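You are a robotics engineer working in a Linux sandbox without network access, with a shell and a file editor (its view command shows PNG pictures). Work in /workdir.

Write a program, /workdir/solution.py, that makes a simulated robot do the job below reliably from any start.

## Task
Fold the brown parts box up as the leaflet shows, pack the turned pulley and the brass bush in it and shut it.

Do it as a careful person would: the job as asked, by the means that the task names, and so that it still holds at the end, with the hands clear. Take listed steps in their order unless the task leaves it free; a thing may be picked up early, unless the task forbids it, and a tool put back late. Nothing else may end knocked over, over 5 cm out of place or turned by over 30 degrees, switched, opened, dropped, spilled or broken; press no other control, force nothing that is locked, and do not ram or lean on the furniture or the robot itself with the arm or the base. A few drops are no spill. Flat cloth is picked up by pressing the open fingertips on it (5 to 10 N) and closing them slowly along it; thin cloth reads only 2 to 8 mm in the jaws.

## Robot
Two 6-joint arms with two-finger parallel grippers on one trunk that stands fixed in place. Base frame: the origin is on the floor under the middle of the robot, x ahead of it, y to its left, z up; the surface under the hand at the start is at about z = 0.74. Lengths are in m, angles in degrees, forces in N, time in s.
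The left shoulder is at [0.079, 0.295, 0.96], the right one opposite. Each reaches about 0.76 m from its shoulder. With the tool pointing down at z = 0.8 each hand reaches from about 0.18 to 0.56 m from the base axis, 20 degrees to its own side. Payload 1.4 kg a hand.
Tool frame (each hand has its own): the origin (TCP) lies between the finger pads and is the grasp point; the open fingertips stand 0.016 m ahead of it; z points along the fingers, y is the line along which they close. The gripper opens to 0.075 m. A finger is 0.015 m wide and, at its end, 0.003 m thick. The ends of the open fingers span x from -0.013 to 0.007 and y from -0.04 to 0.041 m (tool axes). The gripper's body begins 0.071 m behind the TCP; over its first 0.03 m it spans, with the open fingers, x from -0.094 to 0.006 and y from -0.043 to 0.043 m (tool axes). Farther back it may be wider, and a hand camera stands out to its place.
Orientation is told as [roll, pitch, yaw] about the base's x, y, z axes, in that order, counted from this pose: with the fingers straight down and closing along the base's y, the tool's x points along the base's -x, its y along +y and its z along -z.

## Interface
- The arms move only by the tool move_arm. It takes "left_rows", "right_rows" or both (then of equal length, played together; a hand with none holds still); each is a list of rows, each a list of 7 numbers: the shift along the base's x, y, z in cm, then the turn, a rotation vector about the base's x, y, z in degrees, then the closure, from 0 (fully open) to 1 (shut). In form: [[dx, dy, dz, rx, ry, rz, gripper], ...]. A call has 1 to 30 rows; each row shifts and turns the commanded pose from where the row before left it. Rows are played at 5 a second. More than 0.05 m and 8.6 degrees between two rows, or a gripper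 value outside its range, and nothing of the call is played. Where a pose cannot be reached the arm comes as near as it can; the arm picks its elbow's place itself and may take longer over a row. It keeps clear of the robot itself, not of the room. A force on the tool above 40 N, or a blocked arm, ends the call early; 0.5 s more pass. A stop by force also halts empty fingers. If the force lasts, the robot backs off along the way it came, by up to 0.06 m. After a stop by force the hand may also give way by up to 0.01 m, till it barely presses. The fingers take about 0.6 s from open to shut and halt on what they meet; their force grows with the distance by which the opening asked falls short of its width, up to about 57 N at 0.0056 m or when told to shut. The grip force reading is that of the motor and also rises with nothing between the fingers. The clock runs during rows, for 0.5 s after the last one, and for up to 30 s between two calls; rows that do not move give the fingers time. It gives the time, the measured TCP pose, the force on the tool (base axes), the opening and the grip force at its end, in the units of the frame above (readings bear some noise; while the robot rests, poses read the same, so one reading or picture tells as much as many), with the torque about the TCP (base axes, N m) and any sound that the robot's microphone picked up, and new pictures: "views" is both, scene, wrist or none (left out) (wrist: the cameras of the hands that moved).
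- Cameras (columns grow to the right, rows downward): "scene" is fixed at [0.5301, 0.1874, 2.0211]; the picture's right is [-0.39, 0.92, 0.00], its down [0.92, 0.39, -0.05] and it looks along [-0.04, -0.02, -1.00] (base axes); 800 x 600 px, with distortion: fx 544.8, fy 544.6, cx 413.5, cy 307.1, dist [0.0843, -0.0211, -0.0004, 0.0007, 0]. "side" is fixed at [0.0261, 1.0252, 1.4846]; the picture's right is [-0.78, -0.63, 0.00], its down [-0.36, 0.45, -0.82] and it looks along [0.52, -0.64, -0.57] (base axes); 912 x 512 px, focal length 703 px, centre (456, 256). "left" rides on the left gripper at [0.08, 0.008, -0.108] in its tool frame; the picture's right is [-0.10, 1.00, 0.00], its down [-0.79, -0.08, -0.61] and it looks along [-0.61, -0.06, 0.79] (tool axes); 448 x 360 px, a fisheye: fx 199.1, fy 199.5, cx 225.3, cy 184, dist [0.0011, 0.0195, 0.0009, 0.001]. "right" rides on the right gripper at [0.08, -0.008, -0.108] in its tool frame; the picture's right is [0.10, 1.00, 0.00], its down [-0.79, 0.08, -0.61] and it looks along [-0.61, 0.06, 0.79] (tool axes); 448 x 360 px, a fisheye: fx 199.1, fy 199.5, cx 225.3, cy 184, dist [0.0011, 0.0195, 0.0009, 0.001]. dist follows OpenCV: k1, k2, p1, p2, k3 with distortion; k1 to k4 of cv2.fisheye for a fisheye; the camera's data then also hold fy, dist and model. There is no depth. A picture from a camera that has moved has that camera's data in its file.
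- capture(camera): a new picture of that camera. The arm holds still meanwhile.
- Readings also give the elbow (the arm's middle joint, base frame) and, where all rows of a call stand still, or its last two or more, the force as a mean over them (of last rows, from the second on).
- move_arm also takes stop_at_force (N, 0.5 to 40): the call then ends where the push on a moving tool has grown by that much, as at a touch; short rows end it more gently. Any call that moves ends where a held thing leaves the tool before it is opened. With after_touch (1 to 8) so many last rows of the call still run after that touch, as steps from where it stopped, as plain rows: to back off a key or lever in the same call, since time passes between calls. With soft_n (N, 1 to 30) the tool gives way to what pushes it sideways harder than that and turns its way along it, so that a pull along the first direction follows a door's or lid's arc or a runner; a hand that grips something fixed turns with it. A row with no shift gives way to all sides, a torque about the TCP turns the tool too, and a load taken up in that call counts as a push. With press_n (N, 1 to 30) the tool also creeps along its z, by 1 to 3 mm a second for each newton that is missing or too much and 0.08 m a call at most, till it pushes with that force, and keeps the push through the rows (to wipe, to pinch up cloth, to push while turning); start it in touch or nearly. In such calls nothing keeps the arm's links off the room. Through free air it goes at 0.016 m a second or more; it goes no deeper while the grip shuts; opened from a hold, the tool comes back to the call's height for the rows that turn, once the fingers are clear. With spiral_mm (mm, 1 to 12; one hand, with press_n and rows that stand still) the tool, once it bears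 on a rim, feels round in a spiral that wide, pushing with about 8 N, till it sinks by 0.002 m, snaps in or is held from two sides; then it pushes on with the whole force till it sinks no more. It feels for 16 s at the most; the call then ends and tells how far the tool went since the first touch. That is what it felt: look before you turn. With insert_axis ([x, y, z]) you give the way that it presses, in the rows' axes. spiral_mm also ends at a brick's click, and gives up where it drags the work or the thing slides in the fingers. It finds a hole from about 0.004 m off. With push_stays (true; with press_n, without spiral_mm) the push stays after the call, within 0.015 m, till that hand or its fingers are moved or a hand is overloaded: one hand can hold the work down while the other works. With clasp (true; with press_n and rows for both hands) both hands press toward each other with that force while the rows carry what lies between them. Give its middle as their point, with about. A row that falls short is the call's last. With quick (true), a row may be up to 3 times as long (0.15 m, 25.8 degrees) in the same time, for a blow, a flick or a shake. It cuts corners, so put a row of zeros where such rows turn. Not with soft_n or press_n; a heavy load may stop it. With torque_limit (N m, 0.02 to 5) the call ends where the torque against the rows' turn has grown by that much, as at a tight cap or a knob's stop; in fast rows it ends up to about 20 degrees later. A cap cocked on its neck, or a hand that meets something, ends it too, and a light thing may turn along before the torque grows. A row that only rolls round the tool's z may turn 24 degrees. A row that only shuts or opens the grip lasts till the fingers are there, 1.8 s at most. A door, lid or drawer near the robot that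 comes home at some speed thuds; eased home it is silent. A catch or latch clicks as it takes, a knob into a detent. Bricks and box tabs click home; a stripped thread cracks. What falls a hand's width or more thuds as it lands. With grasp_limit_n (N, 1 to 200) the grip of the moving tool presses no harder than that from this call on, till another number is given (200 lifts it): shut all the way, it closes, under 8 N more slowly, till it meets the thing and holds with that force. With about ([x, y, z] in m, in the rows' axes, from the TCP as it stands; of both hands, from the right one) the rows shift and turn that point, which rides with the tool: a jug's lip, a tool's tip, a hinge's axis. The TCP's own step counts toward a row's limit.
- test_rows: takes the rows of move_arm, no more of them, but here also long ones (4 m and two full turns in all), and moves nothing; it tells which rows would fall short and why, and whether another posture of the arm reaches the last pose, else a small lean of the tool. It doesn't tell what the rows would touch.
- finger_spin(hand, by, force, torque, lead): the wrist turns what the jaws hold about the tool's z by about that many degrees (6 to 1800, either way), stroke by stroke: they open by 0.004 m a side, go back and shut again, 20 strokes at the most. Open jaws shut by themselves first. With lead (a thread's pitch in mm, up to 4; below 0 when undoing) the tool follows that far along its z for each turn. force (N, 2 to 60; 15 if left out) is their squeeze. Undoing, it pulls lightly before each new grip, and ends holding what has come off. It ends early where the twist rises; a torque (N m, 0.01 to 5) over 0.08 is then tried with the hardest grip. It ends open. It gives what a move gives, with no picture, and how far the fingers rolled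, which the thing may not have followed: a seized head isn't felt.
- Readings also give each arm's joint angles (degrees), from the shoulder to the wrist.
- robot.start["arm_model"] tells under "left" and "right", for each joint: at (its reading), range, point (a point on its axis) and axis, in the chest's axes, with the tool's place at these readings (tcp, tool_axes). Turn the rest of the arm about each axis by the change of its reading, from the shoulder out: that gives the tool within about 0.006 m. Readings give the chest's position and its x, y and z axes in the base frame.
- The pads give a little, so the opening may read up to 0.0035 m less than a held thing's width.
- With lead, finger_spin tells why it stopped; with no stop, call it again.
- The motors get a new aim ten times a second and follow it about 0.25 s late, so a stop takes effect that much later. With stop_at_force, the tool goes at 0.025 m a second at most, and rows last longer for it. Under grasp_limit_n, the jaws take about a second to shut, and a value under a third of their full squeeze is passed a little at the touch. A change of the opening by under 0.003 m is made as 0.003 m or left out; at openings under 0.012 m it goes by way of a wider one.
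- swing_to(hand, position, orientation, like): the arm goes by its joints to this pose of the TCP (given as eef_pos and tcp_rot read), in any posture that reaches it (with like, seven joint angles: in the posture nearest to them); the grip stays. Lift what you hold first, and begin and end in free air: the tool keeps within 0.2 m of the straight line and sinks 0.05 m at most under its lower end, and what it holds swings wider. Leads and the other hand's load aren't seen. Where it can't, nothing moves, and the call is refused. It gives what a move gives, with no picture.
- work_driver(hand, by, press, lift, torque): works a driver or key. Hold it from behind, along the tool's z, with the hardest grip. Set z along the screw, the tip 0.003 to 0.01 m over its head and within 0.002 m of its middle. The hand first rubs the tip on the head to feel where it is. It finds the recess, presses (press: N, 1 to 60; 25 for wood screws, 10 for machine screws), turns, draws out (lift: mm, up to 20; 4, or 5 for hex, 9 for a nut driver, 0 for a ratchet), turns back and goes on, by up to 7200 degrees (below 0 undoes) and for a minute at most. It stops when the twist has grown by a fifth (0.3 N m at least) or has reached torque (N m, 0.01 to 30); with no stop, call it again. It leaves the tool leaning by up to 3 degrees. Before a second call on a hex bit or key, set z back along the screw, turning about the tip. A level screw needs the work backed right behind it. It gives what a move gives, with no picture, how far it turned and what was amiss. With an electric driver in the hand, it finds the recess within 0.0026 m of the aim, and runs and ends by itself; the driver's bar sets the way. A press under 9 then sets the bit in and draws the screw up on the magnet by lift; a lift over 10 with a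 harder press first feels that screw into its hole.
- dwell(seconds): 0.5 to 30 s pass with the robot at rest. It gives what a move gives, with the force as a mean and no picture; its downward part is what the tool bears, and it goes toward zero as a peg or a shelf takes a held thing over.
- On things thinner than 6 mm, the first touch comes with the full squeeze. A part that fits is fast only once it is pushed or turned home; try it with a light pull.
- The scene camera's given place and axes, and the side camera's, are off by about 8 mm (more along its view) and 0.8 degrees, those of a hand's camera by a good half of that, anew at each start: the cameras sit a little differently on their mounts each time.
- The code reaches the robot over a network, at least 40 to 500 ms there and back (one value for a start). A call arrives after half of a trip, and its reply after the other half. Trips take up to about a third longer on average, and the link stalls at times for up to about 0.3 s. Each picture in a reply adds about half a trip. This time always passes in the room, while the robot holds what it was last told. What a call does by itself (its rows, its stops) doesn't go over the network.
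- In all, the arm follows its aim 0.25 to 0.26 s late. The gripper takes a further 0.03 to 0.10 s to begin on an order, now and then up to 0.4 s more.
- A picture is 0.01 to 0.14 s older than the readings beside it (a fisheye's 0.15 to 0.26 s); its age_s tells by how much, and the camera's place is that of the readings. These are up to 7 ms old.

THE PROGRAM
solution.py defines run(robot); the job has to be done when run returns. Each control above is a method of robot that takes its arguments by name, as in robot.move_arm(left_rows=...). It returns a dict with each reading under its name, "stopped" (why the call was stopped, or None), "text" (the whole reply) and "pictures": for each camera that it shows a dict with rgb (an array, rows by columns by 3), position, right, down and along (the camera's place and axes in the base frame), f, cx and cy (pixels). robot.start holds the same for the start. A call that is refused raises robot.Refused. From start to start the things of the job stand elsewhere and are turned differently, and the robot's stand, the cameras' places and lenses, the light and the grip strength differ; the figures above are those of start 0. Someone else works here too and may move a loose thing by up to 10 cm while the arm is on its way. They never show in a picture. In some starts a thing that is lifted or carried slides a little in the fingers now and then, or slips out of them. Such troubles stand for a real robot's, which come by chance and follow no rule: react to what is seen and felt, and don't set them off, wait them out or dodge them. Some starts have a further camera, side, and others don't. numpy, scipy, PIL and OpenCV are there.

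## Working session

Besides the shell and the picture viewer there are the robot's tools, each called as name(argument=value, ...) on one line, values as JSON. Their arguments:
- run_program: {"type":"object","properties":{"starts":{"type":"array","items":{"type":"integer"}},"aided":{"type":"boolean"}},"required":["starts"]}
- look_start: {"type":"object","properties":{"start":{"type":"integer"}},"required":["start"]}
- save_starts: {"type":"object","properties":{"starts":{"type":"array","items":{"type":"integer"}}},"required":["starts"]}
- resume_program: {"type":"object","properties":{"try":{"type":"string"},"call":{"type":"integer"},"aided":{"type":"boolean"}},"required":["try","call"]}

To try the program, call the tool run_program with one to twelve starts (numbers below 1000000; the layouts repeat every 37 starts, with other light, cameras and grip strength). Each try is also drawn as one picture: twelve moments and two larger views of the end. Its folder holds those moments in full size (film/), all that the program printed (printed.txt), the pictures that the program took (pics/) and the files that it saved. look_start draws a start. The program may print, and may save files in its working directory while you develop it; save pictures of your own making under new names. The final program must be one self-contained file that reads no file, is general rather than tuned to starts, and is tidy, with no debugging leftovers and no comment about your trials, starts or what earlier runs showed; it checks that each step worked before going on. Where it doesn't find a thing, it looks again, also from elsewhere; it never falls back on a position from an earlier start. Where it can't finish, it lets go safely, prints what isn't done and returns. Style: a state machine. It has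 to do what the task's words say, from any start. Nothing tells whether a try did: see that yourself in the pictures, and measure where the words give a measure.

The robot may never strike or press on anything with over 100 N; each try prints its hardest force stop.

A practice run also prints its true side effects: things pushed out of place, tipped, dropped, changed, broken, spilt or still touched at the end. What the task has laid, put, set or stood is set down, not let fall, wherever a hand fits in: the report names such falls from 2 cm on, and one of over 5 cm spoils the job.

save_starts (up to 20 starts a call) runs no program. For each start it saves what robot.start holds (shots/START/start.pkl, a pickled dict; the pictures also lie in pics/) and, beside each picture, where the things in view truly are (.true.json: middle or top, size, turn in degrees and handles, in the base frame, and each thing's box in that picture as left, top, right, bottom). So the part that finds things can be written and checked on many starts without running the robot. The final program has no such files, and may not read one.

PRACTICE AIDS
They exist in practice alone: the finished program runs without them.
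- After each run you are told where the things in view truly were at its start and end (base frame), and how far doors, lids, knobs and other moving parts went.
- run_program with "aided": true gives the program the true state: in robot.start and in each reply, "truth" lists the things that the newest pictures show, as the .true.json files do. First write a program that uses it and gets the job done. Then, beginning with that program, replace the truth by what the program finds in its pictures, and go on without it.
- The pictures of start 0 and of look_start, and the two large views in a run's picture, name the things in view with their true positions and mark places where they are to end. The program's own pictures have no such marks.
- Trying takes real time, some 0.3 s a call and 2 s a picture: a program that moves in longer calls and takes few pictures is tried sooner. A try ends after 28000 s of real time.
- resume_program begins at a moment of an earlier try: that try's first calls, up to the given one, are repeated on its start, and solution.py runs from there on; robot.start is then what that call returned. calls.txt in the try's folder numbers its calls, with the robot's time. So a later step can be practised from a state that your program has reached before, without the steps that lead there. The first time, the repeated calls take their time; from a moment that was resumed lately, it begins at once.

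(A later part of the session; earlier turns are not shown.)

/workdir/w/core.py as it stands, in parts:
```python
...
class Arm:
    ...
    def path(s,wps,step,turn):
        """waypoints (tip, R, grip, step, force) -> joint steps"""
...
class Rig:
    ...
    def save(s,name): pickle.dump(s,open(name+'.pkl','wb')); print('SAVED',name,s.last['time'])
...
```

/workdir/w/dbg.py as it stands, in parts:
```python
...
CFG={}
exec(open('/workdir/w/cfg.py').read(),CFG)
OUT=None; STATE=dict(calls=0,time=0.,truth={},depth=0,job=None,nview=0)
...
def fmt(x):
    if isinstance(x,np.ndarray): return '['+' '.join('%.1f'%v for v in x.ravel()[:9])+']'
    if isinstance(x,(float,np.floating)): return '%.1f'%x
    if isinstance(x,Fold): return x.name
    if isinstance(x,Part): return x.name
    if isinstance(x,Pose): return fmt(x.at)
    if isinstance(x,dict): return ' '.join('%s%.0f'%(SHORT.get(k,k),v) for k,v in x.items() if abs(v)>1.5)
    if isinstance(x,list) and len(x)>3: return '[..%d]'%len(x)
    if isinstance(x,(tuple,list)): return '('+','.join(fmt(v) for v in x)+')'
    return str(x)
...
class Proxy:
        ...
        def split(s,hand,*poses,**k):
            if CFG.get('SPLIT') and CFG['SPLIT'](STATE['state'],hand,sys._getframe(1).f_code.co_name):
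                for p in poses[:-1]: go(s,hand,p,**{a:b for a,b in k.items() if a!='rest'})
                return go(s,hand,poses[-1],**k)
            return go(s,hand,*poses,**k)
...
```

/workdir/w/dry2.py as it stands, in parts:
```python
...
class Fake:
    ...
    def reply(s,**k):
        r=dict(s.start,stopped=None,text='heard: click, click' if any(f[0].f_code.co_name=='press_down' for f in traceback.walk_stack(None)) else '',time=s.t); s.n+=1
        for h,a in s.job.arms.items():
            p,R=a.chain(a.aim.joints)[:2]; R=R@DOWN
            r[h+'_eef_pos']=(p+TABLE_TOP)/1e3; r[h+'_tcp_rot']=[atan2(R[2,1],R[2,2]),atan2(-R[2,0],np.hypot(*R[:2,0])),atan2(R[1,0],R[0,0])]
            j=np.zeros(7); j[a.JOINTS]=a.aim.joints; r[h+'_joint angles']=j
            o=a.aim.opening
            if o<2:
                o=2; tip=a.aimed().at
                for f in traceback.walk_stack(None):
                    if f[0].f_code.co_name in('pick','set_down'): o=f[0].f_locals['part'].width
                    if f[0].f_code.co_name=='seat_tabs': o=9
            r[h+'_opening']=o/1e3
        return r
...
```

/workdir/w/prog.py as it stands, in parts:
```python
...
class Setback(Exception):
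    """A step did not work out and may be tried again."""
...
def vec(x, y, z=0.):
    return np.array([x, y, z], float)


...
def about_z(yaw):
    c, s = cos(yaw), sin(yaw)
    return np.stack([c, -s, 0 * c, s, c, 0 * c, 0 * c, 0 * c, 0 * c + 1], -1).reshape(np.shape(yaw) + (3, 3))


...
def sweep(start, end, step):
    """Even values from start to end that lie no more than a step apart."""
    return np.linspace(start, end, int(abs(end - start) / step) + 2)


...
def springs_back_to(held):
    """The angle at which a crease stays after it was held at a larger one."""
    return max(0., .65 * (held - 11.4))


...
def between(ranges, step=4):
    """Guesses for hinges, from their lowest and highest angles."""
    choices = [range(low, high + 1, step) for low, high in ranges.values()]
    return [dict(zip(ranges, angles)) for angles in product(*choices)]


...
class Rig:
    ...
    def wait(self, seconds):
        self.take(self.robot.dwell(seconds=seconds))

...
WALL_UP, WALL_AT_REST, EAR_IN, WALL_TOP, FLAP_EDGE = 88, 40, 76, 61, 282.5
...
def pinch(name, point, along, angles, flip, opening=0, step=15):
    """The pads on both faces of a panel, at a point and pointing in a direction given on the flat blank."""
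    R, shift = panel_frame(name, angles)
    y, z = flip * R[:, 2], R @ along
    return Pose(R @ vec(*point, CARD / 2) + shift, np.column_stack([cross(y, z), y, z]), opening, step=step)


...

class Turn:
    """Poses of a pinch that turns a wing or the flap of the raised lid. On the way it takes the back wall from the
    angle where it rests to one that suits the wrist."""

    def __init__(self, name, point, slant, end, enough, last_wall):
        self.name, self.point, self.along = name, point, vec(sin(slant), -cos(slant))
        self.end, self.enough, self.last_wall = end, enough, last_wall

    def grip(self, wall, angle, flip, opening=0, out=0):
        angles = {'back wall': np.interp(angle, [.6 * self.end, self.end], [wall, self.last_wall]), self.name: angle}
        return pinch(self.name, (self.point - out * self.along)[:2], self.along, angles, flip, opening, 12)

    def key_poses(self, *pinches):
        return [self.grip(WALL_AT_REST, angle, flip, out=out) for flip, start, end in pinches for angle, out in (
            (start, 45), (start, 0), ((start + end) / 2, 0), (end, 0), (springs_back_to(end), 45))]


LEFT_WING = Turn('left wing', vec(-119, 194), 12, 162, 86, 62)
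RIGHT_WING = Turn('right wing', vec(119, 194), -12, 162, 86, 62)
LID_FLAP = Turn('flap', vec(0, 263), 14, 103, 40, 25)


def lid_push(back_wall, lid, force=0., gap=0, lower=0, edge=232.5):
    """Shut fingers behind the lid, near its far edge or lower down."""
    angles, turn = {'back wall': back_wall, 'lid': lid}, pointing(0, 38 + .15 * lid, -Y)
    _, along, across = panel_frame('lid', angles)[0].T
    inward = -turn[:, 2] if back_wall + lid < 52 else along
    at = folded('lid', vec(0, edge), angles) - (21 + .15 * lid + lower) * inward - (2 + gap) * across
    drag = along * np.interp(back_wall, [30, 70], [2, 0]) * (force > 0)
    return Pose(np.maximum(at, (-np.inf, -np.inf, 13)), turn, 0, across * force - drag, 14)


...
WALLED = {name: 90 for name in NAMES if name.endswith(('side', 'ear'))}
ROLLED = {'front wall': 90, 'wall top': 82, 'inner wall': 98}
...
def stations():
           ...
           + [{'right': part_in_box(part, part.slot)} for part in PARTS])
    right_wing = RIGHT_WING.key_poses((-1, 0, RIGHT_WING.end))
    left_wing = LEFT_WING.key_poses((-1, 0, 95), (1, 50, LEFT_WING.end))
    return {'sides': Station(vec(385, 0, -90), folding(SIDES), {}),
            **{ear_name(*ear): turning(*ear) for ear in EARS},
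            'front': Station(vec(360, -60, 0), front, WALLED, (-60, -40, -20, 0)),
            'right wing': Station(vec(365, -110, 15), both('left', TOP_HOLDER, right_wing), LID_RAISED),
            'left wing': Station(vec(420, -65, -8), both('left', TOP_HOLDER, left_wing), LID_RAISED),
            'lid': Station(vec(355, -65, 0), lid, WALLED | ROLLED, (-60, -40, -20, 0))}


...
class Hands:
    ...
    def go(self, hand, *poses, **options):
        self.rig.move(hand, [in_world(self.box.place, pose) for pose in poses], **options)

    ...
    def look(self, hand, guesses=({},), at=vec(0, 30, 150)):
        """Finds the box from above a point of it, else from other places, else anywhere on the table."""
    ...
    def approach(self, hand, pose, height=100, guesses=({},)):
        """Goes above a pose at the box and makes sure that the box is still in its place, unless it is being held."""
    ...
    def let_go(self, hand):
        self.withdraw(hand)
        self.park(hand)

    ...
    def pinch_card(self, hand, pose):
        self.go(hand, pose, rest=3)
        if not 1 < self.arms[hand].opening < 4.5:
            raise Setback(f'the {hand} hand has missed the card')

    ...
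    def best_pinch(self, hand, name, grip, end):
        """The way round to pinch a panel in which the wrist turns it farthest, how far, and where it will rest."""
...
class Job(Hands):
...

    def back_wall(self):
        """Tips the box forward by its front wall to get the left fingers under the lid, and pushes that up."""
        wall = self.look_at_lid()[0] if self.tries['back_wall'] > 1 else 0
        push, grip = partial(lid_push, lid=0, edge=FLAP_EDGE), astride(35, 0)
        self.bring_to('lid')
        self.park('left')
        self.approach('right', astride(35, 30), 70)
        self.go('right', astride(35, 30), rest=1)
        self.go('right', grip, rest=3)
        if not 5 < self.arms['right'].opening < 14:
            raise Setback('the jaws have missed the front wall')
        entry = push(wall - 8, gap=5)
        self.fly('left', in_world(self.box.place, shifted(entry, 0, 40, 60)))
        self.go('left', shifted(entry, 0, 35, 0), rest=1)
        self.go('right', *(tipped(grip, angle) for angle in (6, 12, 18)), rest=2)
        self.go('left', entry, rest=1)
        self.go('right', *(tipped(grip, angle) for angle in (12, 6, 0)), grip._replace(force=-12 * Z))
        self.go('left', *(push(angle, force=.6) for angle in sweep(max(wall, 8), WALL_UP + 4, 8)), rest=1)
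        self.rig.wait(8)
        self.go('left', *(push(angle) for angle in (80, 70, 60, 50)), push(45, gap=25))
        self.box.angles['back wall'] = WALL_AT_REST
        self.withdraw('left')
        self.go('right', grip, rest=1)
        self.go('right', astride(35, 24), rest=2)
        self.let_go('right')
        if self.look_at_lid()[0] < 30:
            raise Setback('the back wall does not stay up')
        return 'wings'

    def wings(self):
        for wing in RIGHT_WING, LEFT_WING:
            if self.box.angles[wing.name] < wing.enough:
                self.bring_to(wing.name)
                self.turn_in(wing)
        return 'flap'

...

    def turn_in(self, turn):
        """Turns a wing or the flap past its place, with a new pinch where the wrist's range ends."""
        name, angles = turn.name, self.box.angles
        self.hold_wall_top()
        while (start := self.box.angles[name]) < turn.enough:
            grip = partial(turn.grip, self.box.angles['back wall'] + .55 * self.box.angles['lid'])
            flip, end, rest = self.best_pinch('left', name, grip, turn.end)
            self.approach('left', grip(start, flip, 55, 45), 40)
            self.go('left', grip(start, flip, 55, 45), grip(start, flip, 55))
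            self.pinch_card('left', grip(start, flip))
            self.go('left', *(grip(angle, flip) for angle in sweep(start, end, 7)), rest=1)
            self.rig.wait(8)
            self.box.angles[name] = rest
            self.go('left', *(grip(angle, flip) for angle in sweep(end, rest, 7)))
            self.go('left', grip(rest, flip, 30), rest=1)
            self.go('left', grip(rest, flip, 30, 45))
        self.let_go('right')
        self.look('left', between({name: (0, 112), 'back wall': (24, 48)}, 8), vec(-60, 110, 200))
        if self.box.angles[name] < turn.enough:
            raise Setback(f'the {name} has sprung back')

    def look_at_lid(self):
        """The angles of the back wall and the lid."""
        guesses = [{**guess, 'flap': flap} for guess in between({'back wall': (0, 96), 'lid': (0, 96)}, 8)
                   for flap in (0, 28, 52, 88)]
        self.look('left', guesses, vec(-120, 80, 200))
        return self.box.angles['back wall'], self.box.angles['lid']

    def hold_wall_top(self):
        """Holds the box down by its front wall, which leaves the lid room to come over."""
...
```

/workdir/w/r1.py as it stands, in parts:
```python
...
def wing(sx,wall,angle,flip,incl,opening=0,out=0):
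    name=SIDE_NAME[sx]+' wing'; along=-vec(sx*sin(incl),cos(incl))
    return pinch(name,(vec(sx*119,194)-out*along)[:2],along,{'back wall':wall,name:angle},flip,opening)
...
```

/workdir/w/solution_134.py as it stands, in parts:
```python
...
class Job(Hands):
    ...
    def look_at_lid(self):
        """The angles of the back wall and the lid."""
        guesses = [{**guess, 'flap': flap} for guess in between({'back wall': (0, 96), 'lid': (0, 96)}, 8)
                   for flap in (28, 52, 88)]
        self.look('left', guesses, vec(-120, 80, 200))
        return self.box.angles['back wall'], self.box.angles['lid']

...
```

```bash
cd /workdir && cut -c1-170 runs/135_start3889/out.txt; ls runs/135_start3889/pics | tr '\n' ' ' | cut -c1-1500
```

```text
 372  842.7 ===== back_wall
 375  856.3 locate v1 r OK  m180 c0.00 s0.00 [353.1 -59.7 -1.4] mv [2.7 -0.2 0.2] err [-10.9 -2.7 -0.4]
 376  861.3  go r [10.0 -48.5 35.0] miss [1.9 -0.3 0.0] op 30.0 /0 F [-0.7 -0.3 0.2]
 377  861.3  TRUE  [364.0 -56.0 -0.9]  ls89 rs89 lfe90 rfe90 lbe87 rbe87 fw90 wt80 iw99
 378  863.2  go r [10.0 -58.0 35.0] miss [1.7 2.9 0.9] op 8.9 /57 F [2.0 1.9 1.4]
 379  863.2  TRUE  [364.0 -51.0 -1.2] tilt1 iw100
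 381  867.3  go l [0.0 301.2 13.0] miss [-2.4 3.3 -2.0] op 0.0 /26 F [0.1 1.0 0.9]
 382  867.3  TRUE   tilt1 
 383  869.1  go r [10.0 -69.1 34.8] miss [1.6 -2.8 0.3] op 8.5 /57 F [1.5 0.7 0.6]
 384  869.1  TRUE  [364.0 -62.0 -0.9] tilt17 
 385  870.6  go l [0.0 266.2 13.0] miss [-2.8 3.3 -4.9] op 0.0 /26 F [1.9 0.1 -0.9]
 386  870.6  TRUE   tilt17 
 387  872.6  go r [10.0 -58.0 35.0] miss [1.5 2.5 -1.6] op 8.5 /57 F [-3.0 -0.2 10.7]
 388  872.6  TRUE  [364.0 -53.0 -0.5] tilt1 l5 fl1
 389  879.4  go l [0.0 58.0 201.5] miss [-2.6 2.8 -3.7] op 0.0 /26 F [-2.7 1.6 -0.4]
 390  879.4  TRUE   tilt1 rbe89 bw83 l10 fl3
 392  891.9  go l [0.0 225.0 121.1] miss [-2.0 1.6 -4.2] op 0.0 /26 F [0.2 0.1 0.8]
 393  891.9  TRUE    rbe87 l1 fl1
 395  895.4  go r [10.0 -58.0 35.0] miss [1.8 1.6 0.1] op 8.5 /57 F [-1.5 0.5 2.5]
 396  895.4  TRUE    bw41
 397  896.9  go r [10.0 -51.5 35.0] miss [1.6 -3.7 0.0] op 23.7 /0 F [-2.0 -1.0 0.4]
 398  896.9  TRUE    iw99
 402  906.2 locate v2 l OK  m184 c0.01 s0.00 [351.2 -54.9 -1.6] mv [-1.9 4.8 -0.2] err [-12.8 -0.9 -1.0] | bw41 | T bw40
 402  906.2 ===== wings
 402  906.2 carry_box [365.0 -110.0 15.0]
 406  922.7  locate v3 r OK  m91 c0.04 s0.00 [354.4 -56.4 -1.5] mv [3.2 -1.6 0.2] err [-9.6 -2.4 -0.8]
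 407  925.0   go r [91.5 0.0 38.0] miss [-1.2 -0.7 0.7] op 40.0 /0 F [0.3 0.0 0.7]
 408  925.0   TRUE    
 409  926.8   go r [91.5 0.0 38.0] miss [0.5 0.6 -0.0] op 2.2 /57 F [-1.3 0.9 3.6]
 410  926.8   TRUE    
 412  929.9   go r [91.5 0.0 38.0] miss [0.7 0.6 0.4] op 25.2 /0 F [0.7 0.0 -0.3]
 413  929.9   TRUE  [374.0 -105.0 15.0]  rs90
 416  935.1  locate v4 r OK  m156 c0.00 s0.00 [360.6 -107.3 14.4] mv [-4.4 2.7 -0.6] err [-13.4 -2.3 -0.6]
 416  935.1 turn_in <prog.Turn object at 0x7fa9f434f4d0>
 419  939.8  locate v5 r OK  m154 c0.00 s0.00 [361.7 -106.7 14.3] mv [1.1 0.6 -0.1] err [-12.3 -1.7 -0.7]
 423  947.7  locate v6 l OK  m117 c0.01 s0.00 [362.1 -110.0 14.5] mv [0.5 -3.3 0.2] err [-10.9 -6.0 -0.4]
 424  950.4   go l [119.0 162.0 87.9] miss [-0.1 2.3 -2.1] op 55.1 /0 F [0.2 0.6 0.5]
 425  950.4   TRUE  [373.0 -104.0 14.8]  
 426  955.1   go l [119.0 162.0 87.9] miss [0.8 1.0 -3.5] op 2.2 /24 F [1.0 2.2 2.4]
 427  955.1   TRUE    
 428  961.4   go l [56.6 115.0 123.1] miss [-0.4 9.0 -5.1] op 3.0 /26 F [0.1 -1.3 0.4]
 429  961.4   TRUE  [372.0 -103.0 15.4]  bw56 l3 fl-18 rw156
 431  973.1   go l [82.6 140.9 112.2] miss [-1.1 4.2 -2.8] op 2.2 /24 F [-1.4 1.7 1.5]
 432  973.1   TRUE    bw40 l1 fl-7 rw98
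 433  974.5   go l [82.6 140.9 112.2] miss [0.3 2.4 -3.5] op 30.3 /0 F [-2.0 1.5 0.8]
 434  974.5   TRUE    rw93
 435  976.0   go l [81.3 168.1 148.1] miss [-0.1 0.1 -2.3] op 30.3 /0 F [-0.3 0.1 -0.8]
 436  976.0   TRUE    
 440  986.2  locate v7 l OK  m146 c0.01 s0.00 [357.7 -102.8 14.4] mv [-4.4 7.2 -0.1] err [-13.3 -1.8 -0.8] | rw86 bw38 | T rw93 bw39
 440  986.2 SETBACK the right wing has sprung back @ enter:1865 wings:2101 turn_in:2128
 441  986.2 TRUE setback [371.0 -101.0 15.2]  
 441  986.2 END setbacks {'wings': 1} real 157 s cpu 21 s
421_right.json 421_right.png 425_right.json 425_right.png 427_side.json 427_side.png 429_side.json 429_side.png 432_side.json 432_side.png 434_side.json 434_side.png 436_side.json 436_side.png 438_side.json 438_side.png 440_side.json 440_side.png 443_side.json 443_side.png 446_side.json 446_side.png 448_side.json 448_side.png 453_left.json 453_left.png 457_right.json 457_right.png 459_side.json 459_side.png 461_side.json 461_side.png 464_side.json 464_side.png 467_right.json 467_right.png 470_right.json 470_right.png 474_left.json 474_left.png 477_side.json 477_side.png 479_side.json 479_side.png 481_side.json 481_side.png 484_side.json 484_side.png 486_side.json 486_side.png 488_side.json 488_side.png 492_left.json 492_left.png 493_side.json 493_side.png 
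```

```bash
cd /workdir && grep -h "go l" runs/131_start3889/out.txt runs/131_start3891/out.txt | head -4; python3 - <<'EOF'
from PIL import Image
D='/workdir/runs/135_start3889/pics/'
a=[Image.open(D+n).convert('RGB') for n in ('432_side.png','438_side.png','481_side.png','492_left.png')]
W=Image.new('RGB',(1500,900))
for k,im in enumerate(a[:3]): W.paste(im.crop((250,60,750,420)).resize((625,450)),((k%2)*625,(k//2)*450))
W.paste(a[3].resize((560,450)),(625,450)); W.crop((0,0,1250,900)).save('/tmp/m.png')
EOF
```

```text
 569 1270.3   go l [0.0 198.3 67.6] miss [0.0 3.0 -1.4] op 0.0 /0 F [1.8 -0.3 -1.5]
 570 1274.0   go l [0.0 67.5 151.2] miss [-1.7 1.6 -3.8] op 0.0 /0 F [-1.3 1.9 0.4]
 572 1276.1  go l [0.0 7.0 123.1] miss [-0.4 2.6 -4.8] op 0.0 /0 F [0.4 2.1 1.4]
 573 1277.1  go l [0.0 15.7 131.4] miss [-1.0 0.7 -6.8] op 0.0 /0 F [-0.5 1.5 -1.0]
```

View /tmp/m.png

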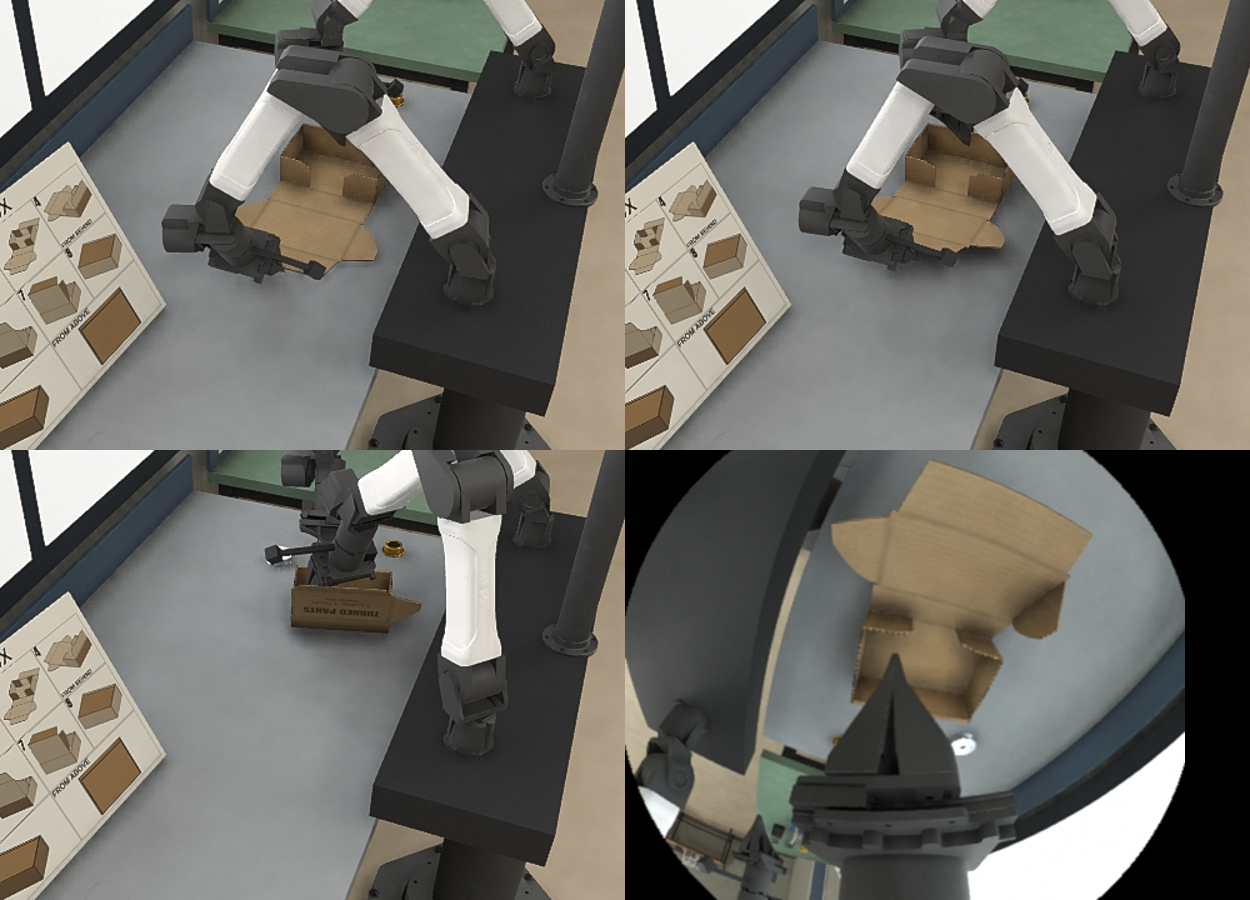

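```bash
cd /workdir && for h in l r; do echo $h; grep -h "go $h .*op [23]\.[0-9] /" runs/1[0-3]*/out.txt runs/0[7-9]*/out.txt 2>/dev/null | grep -o "op [0-9.]* /[0-9]*" | sed 's/op [0-9.]* //' | sort | uniq -c | sort -rn | head -6;  grep -h "go $h .*op 0\.0 /" runs/1[0-3]*/out.txt 2>/dev/null | grep -o "op [0-9.]* /[0-9]*" | sort | uniq -c | sort -rn | head -6; done; grep -n "grasp_limit" runs/131_start3889/calls.txt | cut -c1-200 | head -20; grep -n STOPPED runs/131_start3889/out.txt runs/135_start3889/out.txt; grep "go l" runs/131_start3889/out.txt | head -12 | cut -c1-150
```

```text
l
     28 /50
     14 /52
     12 /55
      6 /60
      3 /54
      2 /56
     93 op 0.0 /43
     89 op 0.0 /45
     75 op 0.0 /39
     61 op 0.0 /41
     59 op 0.0 /38
     56 op 0.0 /37
r
      3 /50
      1 /57
     35 op 0.0 /44
     19 op 0.0 /40
     19 op 0.0 /39
     13 op 0.0 /46
     12 op 0.0 /43
     12 op 0.0 /42
runs/131_start3889/out.txt:32:  53  114.0  STOPPED stopped in row 5 (right hand): the held thing left the tool; the commanded pose is now the measured one
runs/131_start3889/out.txt:120: 343  791.3  STOPPED stopped in row 1 (right hand): the held thing left the tool; the commanded pose is now the measured one
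runs/131_start3889/out.txt:122: 345  793.8  STOPPED stopped in row 1 (right hand): the held thing left the tool; the commanded pose is now the measured one
runs/131_start3889/out.txt:129: 351  803.8   STOPPED stopped in row 4 (right hand): the held thing left the tool; the commanded pose is now the measured one
 569 1270.3   go l [0.0 198.3 67.6] miss [0.0 3.0 -1.4] op 0.0 /0 F [1.8 -0.3 -1.5]
 570 1274.0   go l [0.0 67.5 151.2] miss [-1.7 1.6 -3.8] op 0.0 /0 F [-1.3 1.9 0.4]
 572 1276.1  go l [0.0 7.0 123.1] miss [-0.4 2.6 -4.8] op 0.0 /0 F [0.4 2.1 1.4]
 573 1277.1  go l [0.0 15.7 131.4] miss [-1.0 0.7 -6.8] op 0.0 /0 F [-0.5 1.5 -1.0]
 575 1281.9  go l [0.0 -8.5 104.1] miss [1.1 0.2 1.0] op 0.0 /0 F [0.4 1.9 3.1]
 578 1291.5  go l [0.0 85.0 14.0] miss [-7.1 2.5 -3.2] op 0.0 /0 F [0.9 -0.1 0.1]
 592 1310.0  go l [0.0 135.0 50.0] miss [2.3 -2.9 -2.9] op 0.0 /0 F [1.6 -0.6 -0.4]
```

```bash
cd /workdir && cat > /tmp/e2.py <<'EOF'
import sys; sys.path.insert(0,'/workdir/w'); from ed import *
sub('h',"        self.go(hand, pose, rest=3)\n        if not 1 <","        self.go(hand, pose, rest=3, grasp_limit_n=200)\n        if not 1 <")
sub('j',"""        self.look('left', between({name: (0, 112), 'back wall': (24, 48)}, 8), vec(-60, 110, 200))
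        if self.box.angles[name] < turn.enough:
""","""        guesses = between({'flap': (-8, -8), 'back wall': (24, 48), name: (0, 112)}, 8)
        self.look('left', guesses, vec(55 + turn.point[0] / 4, 110, 200))
        if self.box.angles[name] < turn.enough - 8:
""")
sub('j',"        name, angles = turn.name, self.box.angles\n","        name = turn.name\n")
EOF
python3 /tmp/e2.py; sed -i "s/if isinstance(x,Fold): return x.name/if isinstance(x,(Fold,Turn)): return x.name/" w/dbg.py
cat > w/cfg.py <<'EOF'
TRACE='carry_box turn_in set_down raise_back_wall tuck'.split()
PEEK='turn_in raise_back_wall tuck'.split()
GO=('wings','flap','shut'); PEEKGO=GO
CAM='side'
MAXSET=0
RESUME='/workdir/runs/135_start3889/s_402.pkl'; STATE='wings'
def patch(dbg):
    import prog,sys
    pk=dbg.peek
    def peek(label='',cam='scene'):
        f=sys._getframe(1)
        while f and f.f_code.co_name!='carry_box': f=f.f_back
        if not f: pk(label,cam)
    dbg.peek=peek
EOF
./build; grep -n "" runs/135_start3889/calls.txt | sed -n '395,404p' | cut -c1-120
```

```text
395:395 895.4 s move_arm
396:396 895.5 s capture
397:397 896.9 s move_arm
398:398 897.0 s capture
399:399 898.9 s move_arm
400:400 902.2 s move_arm
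401:401 906.2 s move_arm
402:402 906.3 s capture
403:403 914.9 s move_arm
404:404 921.5 s move_arm
```

resume_program(try="135_start3889", call=402, aided=true)

```text
start 3889: the program ran to its end; ended at 1331 s after 229 calls; force stops 0; side effects: none; picture: runs/136_start3889/film.png
truly, at the start (base frame, m): brown parts box middle [0.409, 0.167, 0.741], turned -130.0 degrees; turned pulley middle [0.367, -0.119, 0.748], turned -57.0 degrees; brown parts box inside top [0.41, 0.166, 0.743], turned -130.0 degrees; brass bush middle [0.269, -0.033, 0.749], turned -6.0 degrees; brown parts box right front ear middle [0.265, 0.13, 0.741], turned to -0.0 degrees (shut 90.0, open 0.0); brown parts box front wall middle [0.339, 0.225, 0.741], turned to -0.0 degrees (shut 90.0, open 0.0); brown parts box wall top middle [0.314, 0.246, 0.741], turned to -0.0 degrees (shut 90.0, open 0.0); brown parts box inner wall middle [0.29, 0.266, 0.741], turned to -0.0 degrees (shut 90.0, open 0.0); brown parts box right side middle [0.332, 0.074, 0.741], turned to -0.0 degrees (shut 90.0, open 0.0); brown parts box right back ear middle [0.399, 0.018, 0.741], turned to 0.0 degrees (shut 90.0, open 0.0); brown parts box right lid wing middle [0.478, -0.03, 0.741], turned to 0.0 degrees (shut 90.0, open 0.0); brown parts box left front ear middle [0.419, 0.316, 0.741], turned to -0.0 degrees (shut 90.0, open 0.0); brown parts box back wall middle [0.479, 0.109, 0.741], turned to -0.0 degrees (shut 90.0, open 0.0); brown parts box left side middle [0.486, 0.26, 0.741], turned to -0.0 degrees (shut 90.0, open 0.0); brown parts box left back ear middle [0.553, 0.204, 0.741], turned to 0.0 degrees (shut 90.0, open 0.0); brown parts box lid middle [0.545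, 0.054, 0.741], turned to -0.0 degrees (shut 90.0, open 0.0)
truly, at the end (base frame, m): brown parts box wall top middle [0.372, -0.117, 0.8], turned to 81.3 degrees (shut 90.0, open 0.0); brown parts box front wall middle [0.372, -0.121, 0.771], turned to 89.6 degrees (shut 90.0, open 0.0); brown parts box inner wall middle [0.372, -0.113, 0.772], turned to 98.0 degrees (shut 90.0, open 0.0); brown parts box lid flap middle [0.372, -0.109, 0.775], turned to 87.8 degrees (shut 90.0, open 0.0); brown parts box left side middle [0.28, -0.06, 0.771], turned to 90.0 degrees (shut 90.0, open 0.0); brown parts box left lid wing middle [0.285, -0.055, 0.779], turned to 91.5 degrees (shut 90.0, open 0.0); brown parts box lid middle [0.371, -0.052, 0.8], turned to 92.0 degrees (shut 90.0, open 0.0); brown parts box back wall middle [0.37, 0.004, 0.771], turned to 87.8 degrees (shut 90.0, open 0.0); brown parts box right side middle [0.463, -0.058, 0.771], turned to 89.5 degrees (shut 90.0, open 0.0); leaflet middle [0.63, 0.581, 0.873], turned -97.0 degrees
truly, parts that move: brown parts box right front ear turns from 90 (shut) to 0 (open) degrees: -0 at the start, -0 to -0 on the way, -0 at the end; brown parts box front wall turns from 90 (shut) to 0 (open) degrees: -0 at the start, -0 to 90.5 on the way, 89.6 at the end; brown parts box wall top turns from 90 (shut) to 0 (open) degrees: -0 at the start, -0 to 81.3 on the way, 81.3 at the end; brown parts box inner wall turns from 90 (shut) to 0 (open) degrees: -0 at the start, -0 to 100.4 on the way, 98 at the end; brown parts box right side turns from 90 (shut) to 0 (open) degrees: -0 at the start, -0 to 89.7 on the way, 89.5 at the end; brown parts box right back ear turns from 90 (shut) to 0 (open) degrees: 0 at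 the start, 0 to 90 on the way, 89.5 at the end; brown parts box right lid wing turns from 90 (shut) to 0 (open) degrees: 0 at the start, -0.8 to 156.3 on the way, 91.3 at the end; brown parts box left front ear turns from 90 (shut) to 0 (open) degrees: -0 at the start, -0 to 90.1 on the way, 89.6 at the end
The box is folded, packed and shut.
```

```bash
cd /workdir && cut -c1-170 runs/136_start3889/out.txt | grep -v "TRUE *$" | awk '/carry_box/{c=1} /turn_in|=====/{c=0} !(c&&/go /)'
```

```text
 402  906.3 ===== wings
 402  906.3 carry_box [365.0 -110.0 15.0]
 406  929.3  locate v1 r OK  m103 c0.04 s0.00 [354.4 -56.4 -1.5] mv [3.2 -1.5 0.2] err [-9.6 -2.4 -0.8]
 413  942.0  locate v2 r OK  m154 c0.00 s0.00 [361.5 -107.1 14.3] mv [-3.5 2.9 -0.7] err [-13.5 -2.1 -0.7]
 413  942.0 turn_in right wing
 416  946.6  locate v3 r OK  m161 c0.00 s0.00 [362.7 -106.5 14.3] mv [1.1 0.6 -0.0] err [-12.3 -1.5 -0.7]
 420  954.5  locate v4 l OK  m134 c0.01 s0.00 [363.7 -109.1 14.5] mv [1.0 -2.6 0.2] err [-10.3 -5.1 -0.2]
 421  957.3   go l [119.0 162.0 87.9] miss [0.0 2.4 -1.4] op 55.1 /0 F [0.2 -0.1 1.1]
 422  957.3   TRUE  [374.0 -104.0 14.7]  ls89 rs90 lbe87 rbe87 fw90 wt80 iw99 bw40 fl1
 423  959.3   go l [119.0 162.0 87.9] miss [1.9 0.9 -1.8] op 1.9 /56 F [1.1 2.0 2.9]
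 424  959.3   TRUE    l1
 425  965.6   go l [56.6 115.0 123.1] miss [-2.3 8.2 -3.1] op 2.2 /57 F [1.9 -0.5 1.8]
 426  965.6   TRUE  [372.0 -102.0 15.5]  bw55 l5 fl-20 rw156
 428  977.4   go l [82.6 140.9 112.2] miss [-2.2 3.8 -1.4] op 1.9 /57 F [-1.7 2.6 0.9]
 429  977.4   TRUE    bw38 l3 fl-8 rw98
 430  978.7   go l [82.6 140.9 112.2] miss [0.3 1.3 -2.0] op 30.0 /0 F [-1.7 1.1 -0.2]
 431  978.7   TRUE    l-0 rw93
 432  980.3   go l [81.3 168.1 148.1] miss [0.5 -0.1 -1.7] op 30.0 /0 F [-0.5 0.2 -1.0]
 437  990.5  locate v5 l OK  m156 c0.00 s0.00 [359.9 -106.6 14.3] mv [-3.7 2.6 -0.2] err [-12.1 -5.6 -1.0] | fl-8 bw37 rw89 | T fl-8 bw38 rw93
 438  990.5  TRUE turn_in   
 438  990.5 carry_box [420.0 -65.0 -8.0]
 442 1003.5  locate v6 r OK  m105 c0.01 s0.00 [360.5 -102.5 14.7] mv [0.6 4.1 0.4] err [-11.5 -1.5 -0.6]
 449 1015.0  locate v7 r OK  m151 c0.00 s0.00 [419.2 -67.6 -8.5] mv [-0.8 -2.6 -0.5] err [-11.8 -3.6 -0.6]
 449 1015.0 turn_in left wing
 452 1019.1  locate v8 r OK  m168 c0.01 s0.01 [419.4 -67.1 -8.6] mv [0.1 0.5 -0.1] err [-11.6 -3.1 -0.7]
 456 1027.0  locate v9 l OK  m169 c0.02 s0.00 [420.5 -68.5 -10.5] mv [1.1 -1.4 -1.9] err [-10.5 -4.5 -2.5]
 457 1029.8   go l [-119.0 167.3 81.3] miss [-1.6 1.8 -1.5] op 54.4 /0 F [0.5 -0.0 0.0]
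 458 1029.8   TRUE  [431.0 -63.0 -8.0]  ls90
 459 1031.8   go l [-119.0 167.3 81.3] miss [-1.3 0.9 -2.1] op 2.2 /58 F [-0.0 2.4 3.6]
 460 1031.8   TRUE    bw34 l3 fl-4
 461 1036.2   go l [-75.7 139.5 112.7] miss [-7.4 9.3 -12.5] op 2.2 /57 F [-0.8 2.3 -2.7]
 462 1036.2   TRUE  [433.0 -60.0 -8.5]  bw46 l-13 fl-31 lw106
 464 1047.4   go l [-100.8 149.9 104.3] miss [10.6 15.0 -11.3] op 2.2 /57 F [1.4 2.4 -1.3]
 465 1047.4   TRUE  [437.0 -55.0 -10.9] tilt2 bw37 l-11 fl-22 lw67
 466 1048.7   go l [-100.8 149.9 104.3] miss [2.4 6.9 -2.7] op 30.3 /0 F [1.5 -0.6 -1.5]
 467 1048.7   TRUE    bw33 l-2 fl-15 lw62
 468 1050.2   go l [-104.8 179.9 137.6] miss [-1.7 1.6 -5.0] op 30.3 /0 F [-0.6 -0.6 -0.4]
 472 1057.8  locate v10 l OK  m139 c0.01 s0.01 [423.5 -62.0 -11.5] mv [3.0 6.5 -1.0] err [-13.5 -7.0 -0.5]
 473 1060.7   go l [-100.8 149.9 104.3] miss [-4.5 3.4 -2.2] op 55.1 /0 F [0.6 0.6 0.7]
 475 1062.6   go l [-100.8 149.9 104.3] miss [-0.5 3.3 -2.8] op 2.2 /57 F [0.3 0.1 1.3]
 476 1062.6   TRUE    l-1 lw66
 477 1066.6   go l [-56.6 115.0 123.1] miss [-11.7 3.1 1.9] op 2.2 /57 F [-3.7 1.4 -0.3]
 478 1066.6   TRUE  [431.0 -44.0 -3.7] tilt3 bw54 l3 fl-17 lw156
 480 1078.7   go l [-82.6 147.7 107.0] miss [-8.3 4.7 -2.1] op 2.2 /57 F [-1.1 1.7 1.8]
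 481 1078.7   TRUE  [435.0 -45.0 -7.1]  bw32 l1 fl-16 lw100
 482 1080.0   go l [-82.6 147.7 107.0] miss [-2.1 3.1 -1.3] op 30.0 /0 F [0.9 -0.1 -0.7]
 483 1080.0   TRUE    lw93
 484 1081.5   go l [-81.3 177.1 141.0] miss [-1.5 1.0 -3.6] op 30.0 /0 F [-0.4 -0.8 -1.2]
 489 1091.2  locate v11 l OK  m155 c0.01 s0.00 [423.1 -51.9 -8.7] mv [-0.5 10.1 2.8] err [-10.9 -4.9 -1.0] | fl-13 bw32 lw88 | T fl-16 bw33 lw93
 490 1091.2  TRUE turn_in [434.0 -47.0 -7.7]  bw33
 490 1091.2 ===== flap
 490 1091.2 carry_box [355.0 -65.0 0.0]
 493 1097.6  locate v12 l OK  m113 c0.00 s0.01 [424.9 -53.3 -8.3] mv [1.8 -1.5 0.4] err [-9.1 -6.3 -0.7]
 500 1109.9  locate v13 l OK  m128 c0.00 s0.00 [357.6 -62.0 0.3] mv [2.6 3.0 0.3] err [-11.4 -4.0 -0.8]
 500 1109.9 turn_in flap
 503 1117.8  locate v14 r OK  m163 c0.00 s0.00 [358.2 -60.5 0.4] mv [0.6 1.5 0.1] err [-10.8 -2.5 -0.7]
 507 1126.5  locate v15 l OK  m131 c0.02 s0.04 [358.3 -65.0 1.3] mv [0.1 -4.5 0.9] err [-10.7 -9.0 0.1]
 508 1129.3   go l [0.0 235.1 102.5] miss [-6.4 2.1 -5.1] op 54.4 /0 F [-0.8 0.0 0.2]
 509 1129.3   TRUE  [369.0 -56.0 1.2]  
 510 1131.2   go l [0.0 235.1 102.5] miss [-3.1 1.4 -4.0] op 2.2 /56 F [-1.3 4.0 3.0]
 511 1131.2   TRUE    l-1 fl-13
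 512 1135.8   go l [0.0 197.7 97.8] miss [1.9 6.5 3.8] op 2.2 /57 F [-1.6 2.6 0.3]
 513 1135.8   TRUE  [370.0 -54.0 -0.2]  bw27 l2 fl101
 515 1146.7   go l [0.0 205.5 122.9] miss [-1.6 6.3 -0.8] op 2.2 /57 F [2.4 -0.4 0.9]
 516 1146.7   TRUE  [369.0 -53.0 0.7]  bw33 l1 fl59
 517 1148.0   go l [0.0 205.5 122.9] miss [-1.3 1.5 -0.8] op 30.0 /0 F [1.0 -0.3 -0.7]
 519 1149.5   go l [-10.9 204.2 166.5] miss [-1.0 0.8 -1.8] op 30.0 /0 F [0.8 0.7 -0.5]
 524 1157.7  locate v16 l OK  m170 c0.00 s0.00 [358.9 -57.5 -0.2] mv [0.6 7.6 -1.6] err [-10.1 -4.5 -1.0] | fl56 bw33 | T fl59 bw33
 525 1157.7  TRUE turn_in   
 525 1157.7 ===== pack
 528 1165.9 locate v17 r OK  m146 c0.01 s0.00 [357.7 -57.3 -0.1] mv [-1.1 0.1 0.1] err [-11.3 -4.3 -0.8]
 531 1170.8 spot v18 pulley OK 0.82 [537.6 -238.2] err [-13.4 -5.2]
 534 1173.2 spot v19 pulley OK 0.80 [538.8 -238.4] err [-12.2 -5.4]
 536 1175.7 spot v20 pulley OK 0.72 [537.5 -238.0] err [-13.5 -5.0]
 540 1183.0 set_down pulley [537.4 -236.0 4.0] [321.7 -54.3 7.0] 80
 549 1198.3 spot v21 pulley OK 0.78 [318.6 -56.7] err [-11.4 -3.7]
 552 1201.3 locate v22 r OK  m144 c0.05 s0.00 [357.4 -54.7 -0.0] mv [-0.3 2.6 0.1] err [-11.6 -1.7 -0.7]
 555 1205.9 spot v23 bush OK 0.43 [322.3 -359.2] err [-13.7 -3.2]
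 558 1208.5 spot v24 bush OK 0.45 [322.4 -359.6] err [-13.6 -3.6]
 560 1211.5 spot v25 bush OK 0.68 [322.3 -359.6] err [-13.7 -3.6]
 564 1219.8 set_down bush [325.2 -358.0 8.5] [387.4 -51.8 11.5] 80
 573 1235.3 spot v26 bush OK 0.56 [386.4 -53.4] err [-11.6 -3.4]
 573 1235.3 ===== check_lid
 576 1242.4 locate v27 l OK  m193 c0.05 s0.00 [357.7 -53.2 -0.6] mv [0.3 1.6 -0.5] err [-11.3 -0.2 -1.3] | bw32 l3 fl56 | T bw34 fl59
 576 1242.4 ===== shut
 579 1253.4 locate v28 r OK  m165 c0.07 s0.00 [358.2 -54.2 0.1] mv [0.5 -1.0 0.7] err [-10.8 -1.2 -0.6]
 581 1258.2 raise_back_wall
 583 1262.7   go l [0.0 205.9 51.5] miss [-3.3 2.8 -4.0] op 0.0 /43 F [1.5 1.1 -1.0]
 585 1266.7   go l [0.0 65.2 151.0] miss [-2.1 3.0 -2.5] op 0.0 /43 F [-1.9 1.4 -0.3]
 586 1266.7   TRUE  [369.0 -51.0 0.5]  lbe89 rbe89 bw85 l5
 587 1266.7  TRUE raise_back_wall   
 588 1269.0  go l [0.0 7.0 123.1] miss [-0.6 5.6 -4.8] op 0.0 /43 F [0.8 1.5 2.1]
 589 1269.0  TRUE    bw90 l40
 590 1270.1  go l [0.0 15.7 131.4] miss [-2.0 1.8 -7.8] op 0.0 /43 F [0.4 0.5 -0.6]
 591 1270.1  TRUE    l34
 592 1273.2  go r [0.0 -160.0 70.0] miss [2.9 -3.0 -1.9] op 0.0 /44 F [-2.2 0.6 1.4]
 593 1273.2  TRUE    wt81 iw98
 594 1275.3  go l [0.0 -8.5 104.1] miss [0.7 0.8 -1.1] op 0.0 /43 F [0.2 0.6 2.4]
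 595 1275.3  TRUE  [371.0 -58.0 0.3]  l55
 596 1275.3 locate v29 r OK  m126 c0.00 s0.00 [358.6 -61.0 -0.0] mv [0.4 -6.9 -0.1] err [-12.4 -3.0 -0.4] | l56 fl58 | T l55 fl58
 597 1281.1  go r [0.0 -30.2 129.2] miss [-0.9 -4.1 -4.5] op 58.1 /0 F [-0.8 -1.7 2.1]
 598 1281.1  TRUE    l56 fl66
 599 1285.3  go l [0.0 85.0 14.0] miss [-4.5 4.4 -1.3] op 0.0 /43 F [0.6 0.3 1.7]
 600 1285.3  TRUE    fl68
 602 1288.9 tuck
 603 1290.7   go r [0.0 -16.0 109.6] miss [0.2 3.8 -0.2] op 42.2 /0 F [-2.7 -2.3 2.9]
 604 1290.7   TRUE  [371.0 -57.0 0.8]  bw82 l58 fl105
 605 1292.6   go r [0.0 -17.5 101.7] miss [0.9 3.5 1.6] op 35.9 /3 F [-0.6 -2.1 2.7]
 606 1292.6   TRUE    bw83 l61 fl109 rw92
 607 1294.0   go r [0.0 -23.4 89.3] miss [0.7 1.5 0.4] op 35.9 /2 F [1.9 -0.7 1.9]
 608 1294.0   TRUE    bw85 l69 fl107 lw92
 609 1295.3   go r [0.0 -26.9 78.9] miss [0.4 1.1 0.0] op 39.2 /2 F [-0.1 -3.5 2.9]
 610 1295.3   TRUE    l74 fl104
 611 1296.4   go r [0.0 -28.1 76.1] miss [0.2 2.3 1.3] op 39.2 /2 F [0.6 -3.3 3.2]
 613 1297.8   go r [0.0 -28.9 75.2] miss [-0.1 1.6 -0.4] op 39.2 /2 F [-1.6 -2.0 2.9]
 614 1297.8   TRUE    bw86 l77 fl101
 615 1299.4   go r [0.0 -31.6 74.2] miss [0.7 0.9 -2.3] op 43.7 /1 F [-1.2 0.8 1.7]
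 616 1299.4   TRUE    l79 fl96
 617 1300.5   go r [0.0 -34.5 73.3] miss [1.1 2.0 -1.3] op 47.0 /1 F [-0.5 1.3 1.4]
 619 1301.6   go r [0.0 -36.7 72.8] miss [1.3 2.1 -2.9] op 47.0 /0 F [-2.2 0.1 0.8]
 620 1301.6   TRUE    l82 fl94
 621 1303.3   go r [0.0 -34.4 62.5] miss [1.6 -1.6 -2.2] op 42.5 /0 F [-1.1 -0.4 6.6]
 622 1303.3   TRUE  [371.0 -59.0 1.0]  bw88 l92 fl88
 623 1303.3  TRUE tuck   
 624 1305.7  go l [0.0 135.0 50.0] miss [0.6 -0.3 -5.0] op 0.0 /42 F [1.8 -0.4 0.0]
 627 1316.4 ===== check_lid
 630 1323.6 locate v30 l OK  m152 c0.00 s0.00 [357.6 -62.7 0.1] mv [-1.0 -1.7 0.1] err [-13.4 -3.7 -0.9] | bw88 l88 fl88 | T bw88 l92 fl88
 631 1331.0 END setbacks {} real 414 s cpu 38 s
```

```bash
cd /workdir && cat > /tmp/e3.py <<'EOF'
import sys; sys.path.insert(0,'/workdir/w'); from ed import *
cut('f',"class Turn:","def lid_push(",'''class Turn:
    """Poses of a pinch that turns a wing or the flap of the raised lid. The hand slants so that its body clears the
    flap, and on the way it takes the back wall from where it rests to an angle that suits the wrist."""

    def __init__(self, name, point, slant, end, last_wall):
        self.name, self.point, self.slant, self.end, self.last_wall = name, point, slant, end, last_wall
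        self.enough = springs_back_to(end - 10)

    def grip(self, wall, angle, flip, opening=0, out=0):
        angles = {'back wall': np.interp(angle, [.6 * self.end, self.end], [wall, self.last_wall]), self.name: angle}
        along = about_z(self.slant - 7 * flip) @ -Y
        return pinch(self.name, (self.point - out * along)[:2], along, angles, flip, opening, 12)

    def key_poses(self, *pinches):
        """The most awkward poses of pinches that are given as flip, first and last angle."""
        return [self.grip(WALL_AT_REST, angle, flip, out=out) for flip, start, end in pinches for angle, out in (
            (start, 45), (start, 0), ((start + end) / 2, 0), (end, 0), (springs_back_to(end), 45))]


LEFT_WING = Turn('left wing', vec(-119, 194), 19, 162, 62)
RIGHT_WING = Turn('right wing', vec(119, 194), -19, 162, 62)
LID_FLAP = Turn('flap', vec(0, 263), 7, 103, 25)


''')
sub('g',"lid, WALLED | ROLLED, (-60, -40, -20, 0))}","lid, WALLED | ROLLED)}")
cut('j',"    def turn_in(self, turn):","    def look_at_lid(self):",'''    def turn_in(self, turn):
        """Turns a wing or the flap past its place, with a new pinch where the wrist's range ends."""
        name, rest = turn.name, 0
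        guesses = between({'flap': (-16, 0), 'back wall': (24, 48), name: (0, 112)}, 8)
        self.hold_wall_top()
        while rest < turn.enough:
            start, grip = self.box.angles[name], partial(turn.grip, self.box.angles['back wall'])
            flip, end, rest = self.best_pinch('left', name, grip, turn.end)
            self.approach('left', grip(start, flip, 55, 45), 40)
            self.go('left', grip(start, flip, 55, 45), grip(start, flip, 55))
            self.pinch_card('left', grip(start, flip))
            self.go('left', *(grip(angle, flip) for angle in sweep(start, end, 7)), rest=1)
            self.rig.wait(8)
            self.box.angles[name] = rest
            self.go('left', *(grip(angle, flip) for angle in sweep(end, rest, 7)))
            self.go('left', grip(rest, flip, 30), rest=1)
            self.go('left', grip(rest, flip, 30, 45))
            self.look('left', guesses, vec(55 + turn.point[0] / 4, 110, 200))
            if self.box.angles[name] < rest - 20:
                raise Setback(f'the {name} has sprung back')
        self.let_go('right')

''')
sub('j',"for flap in (0, 28, 52, 88)]","for flap in (28, 52, 88)]")
sub('j',"""    def back_wall(self):
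""","""    def look_at_back_wall(self):
        self.look('left', between({'back wall': (0, 56)}), vec(-120, 80, 200))
        return self.box.angles['back wall']

    def back_wall(self):
""")
sub('j',"wall = self.look_at_lid()[0] if self.tries['back_wall'] > 1 else 0","wall = self.look_at_back_wall() if self.tries['back_wall'] > 1 else 0")
sub('j',"if self.look_at_lid()[0] < 30:","if self.look_at_back_wall() < 30:")
sub('j',"if self.box.angles[wing.name] < wing.enough:","if self.box.angles[wing.name] < wing.enough - 12:")
EOF
python3 /tmp/e3.py; ./build; sed -i "s/if f\[0\].f_code.co_name=='seat_tabs': o=9/if f[0].f_code.co_name in('seat_tabs','back_wall') and h=='right' and not any(g[0].f_code.co_name=='pinch_card' for g in traceback.walk_stack(None)): o=9/" w/dry2.py; cat w/dryall; time python3 w/dry2.py 4 v | cut -c1-900
```

```text
#!/bin/bash
cd /workdir; (python3 w/dry2.py $(seq 0 2 36) > /tmp/d1 2>&1 & python3 w/dry2.py $(seq 1 2 35) > /tmp/d2 2>&1; wait; sort -n /tmp/d1 /tmp/d2 | sed -E "s/'//g; s/ +/ /g" | cut -c1-230 | head -${1:-14})
survey 0 0 (999, '')
calibrate 20 11 (152, ['survey:1901'])
clear 62 29 (179, ['park:997', 'park:1474', 'study_blank:1914'])
place 114 59 (228, ['park:997', 'park:1474', 'find:1708'])
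push_blank [ 397.   71. -113.]
push_blank [382.   0. -91.]
sides 213 102 (188, ['fly:1469', 'study_blank:1918', 'place:1948'])
ears 342 146 (28, ['fold_over:1648', 'sides:1957'])
front_wall 628 254 (22, ['turn_ear:1682', 'ears:1967'])
carry_box [360. -60.   0.]
roll 731 290 (13, ['poke:1617', 'front_wall:1990'])
back_wall 803 331 (53, ['withdraw:1549', 'let_go:1552', 'roll:2029'])
wings 860 351 (53, ['back_wall:2091'])
carry_box [ 365. -110.   15.]
carry_box [440. -65.  -8.]
flap 1042 420 (126, ['withdraw:1549', 'let_go:1552', 'turn_in:2135'])
carry_box [355. -65.   0.]
pack 1110 448 (109, ['turn_in:2126', 'flap:2112'])
check_lid 1196 496 (244, ['fly:1469', 'look:1496', 'pack:2187'])
shut 1203 499 (182, ['fly:1469', 'look:1496', 'look_at_lid:2141'])
check_lid 1274 529 (15, ['shut:2234'])
The box is folded, packed and shut.
4 LOW l body turn_in:2126 wings:2107 -4; l body turn_in:2129 wings:2107 -4;
4 [ 409.  167. -130.] 2 4 t1284  set p [ 540. -240.] set b [ 330. -360.] set p [319. -62.] set b [385. -62.]
{'sides': (array([385.,   0., -90.]), array([0.])), 'right front ear': (array([385.,   0., -90.]), array([0.])), 'right back ear': (array([385.,   0., -90.]), array([0.])), 'left front ear': (array([385.,   0., -90.]), array([0.])), 'left back ear': (array([385.,   0., -90.]), array([0.])), 'front': (array([360., -60.,   0.]), array([0.])), 'right wing': (array([ 365., -110.,   15.]), array([0.])), 'left wing': (array([440., -65.,  -8.]), array([0.])), 'lid': (array([355., -65.,   0.]), array([0.]))}
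real	0m21.180s
user	0m19.672s
sys	0m1.514s
```

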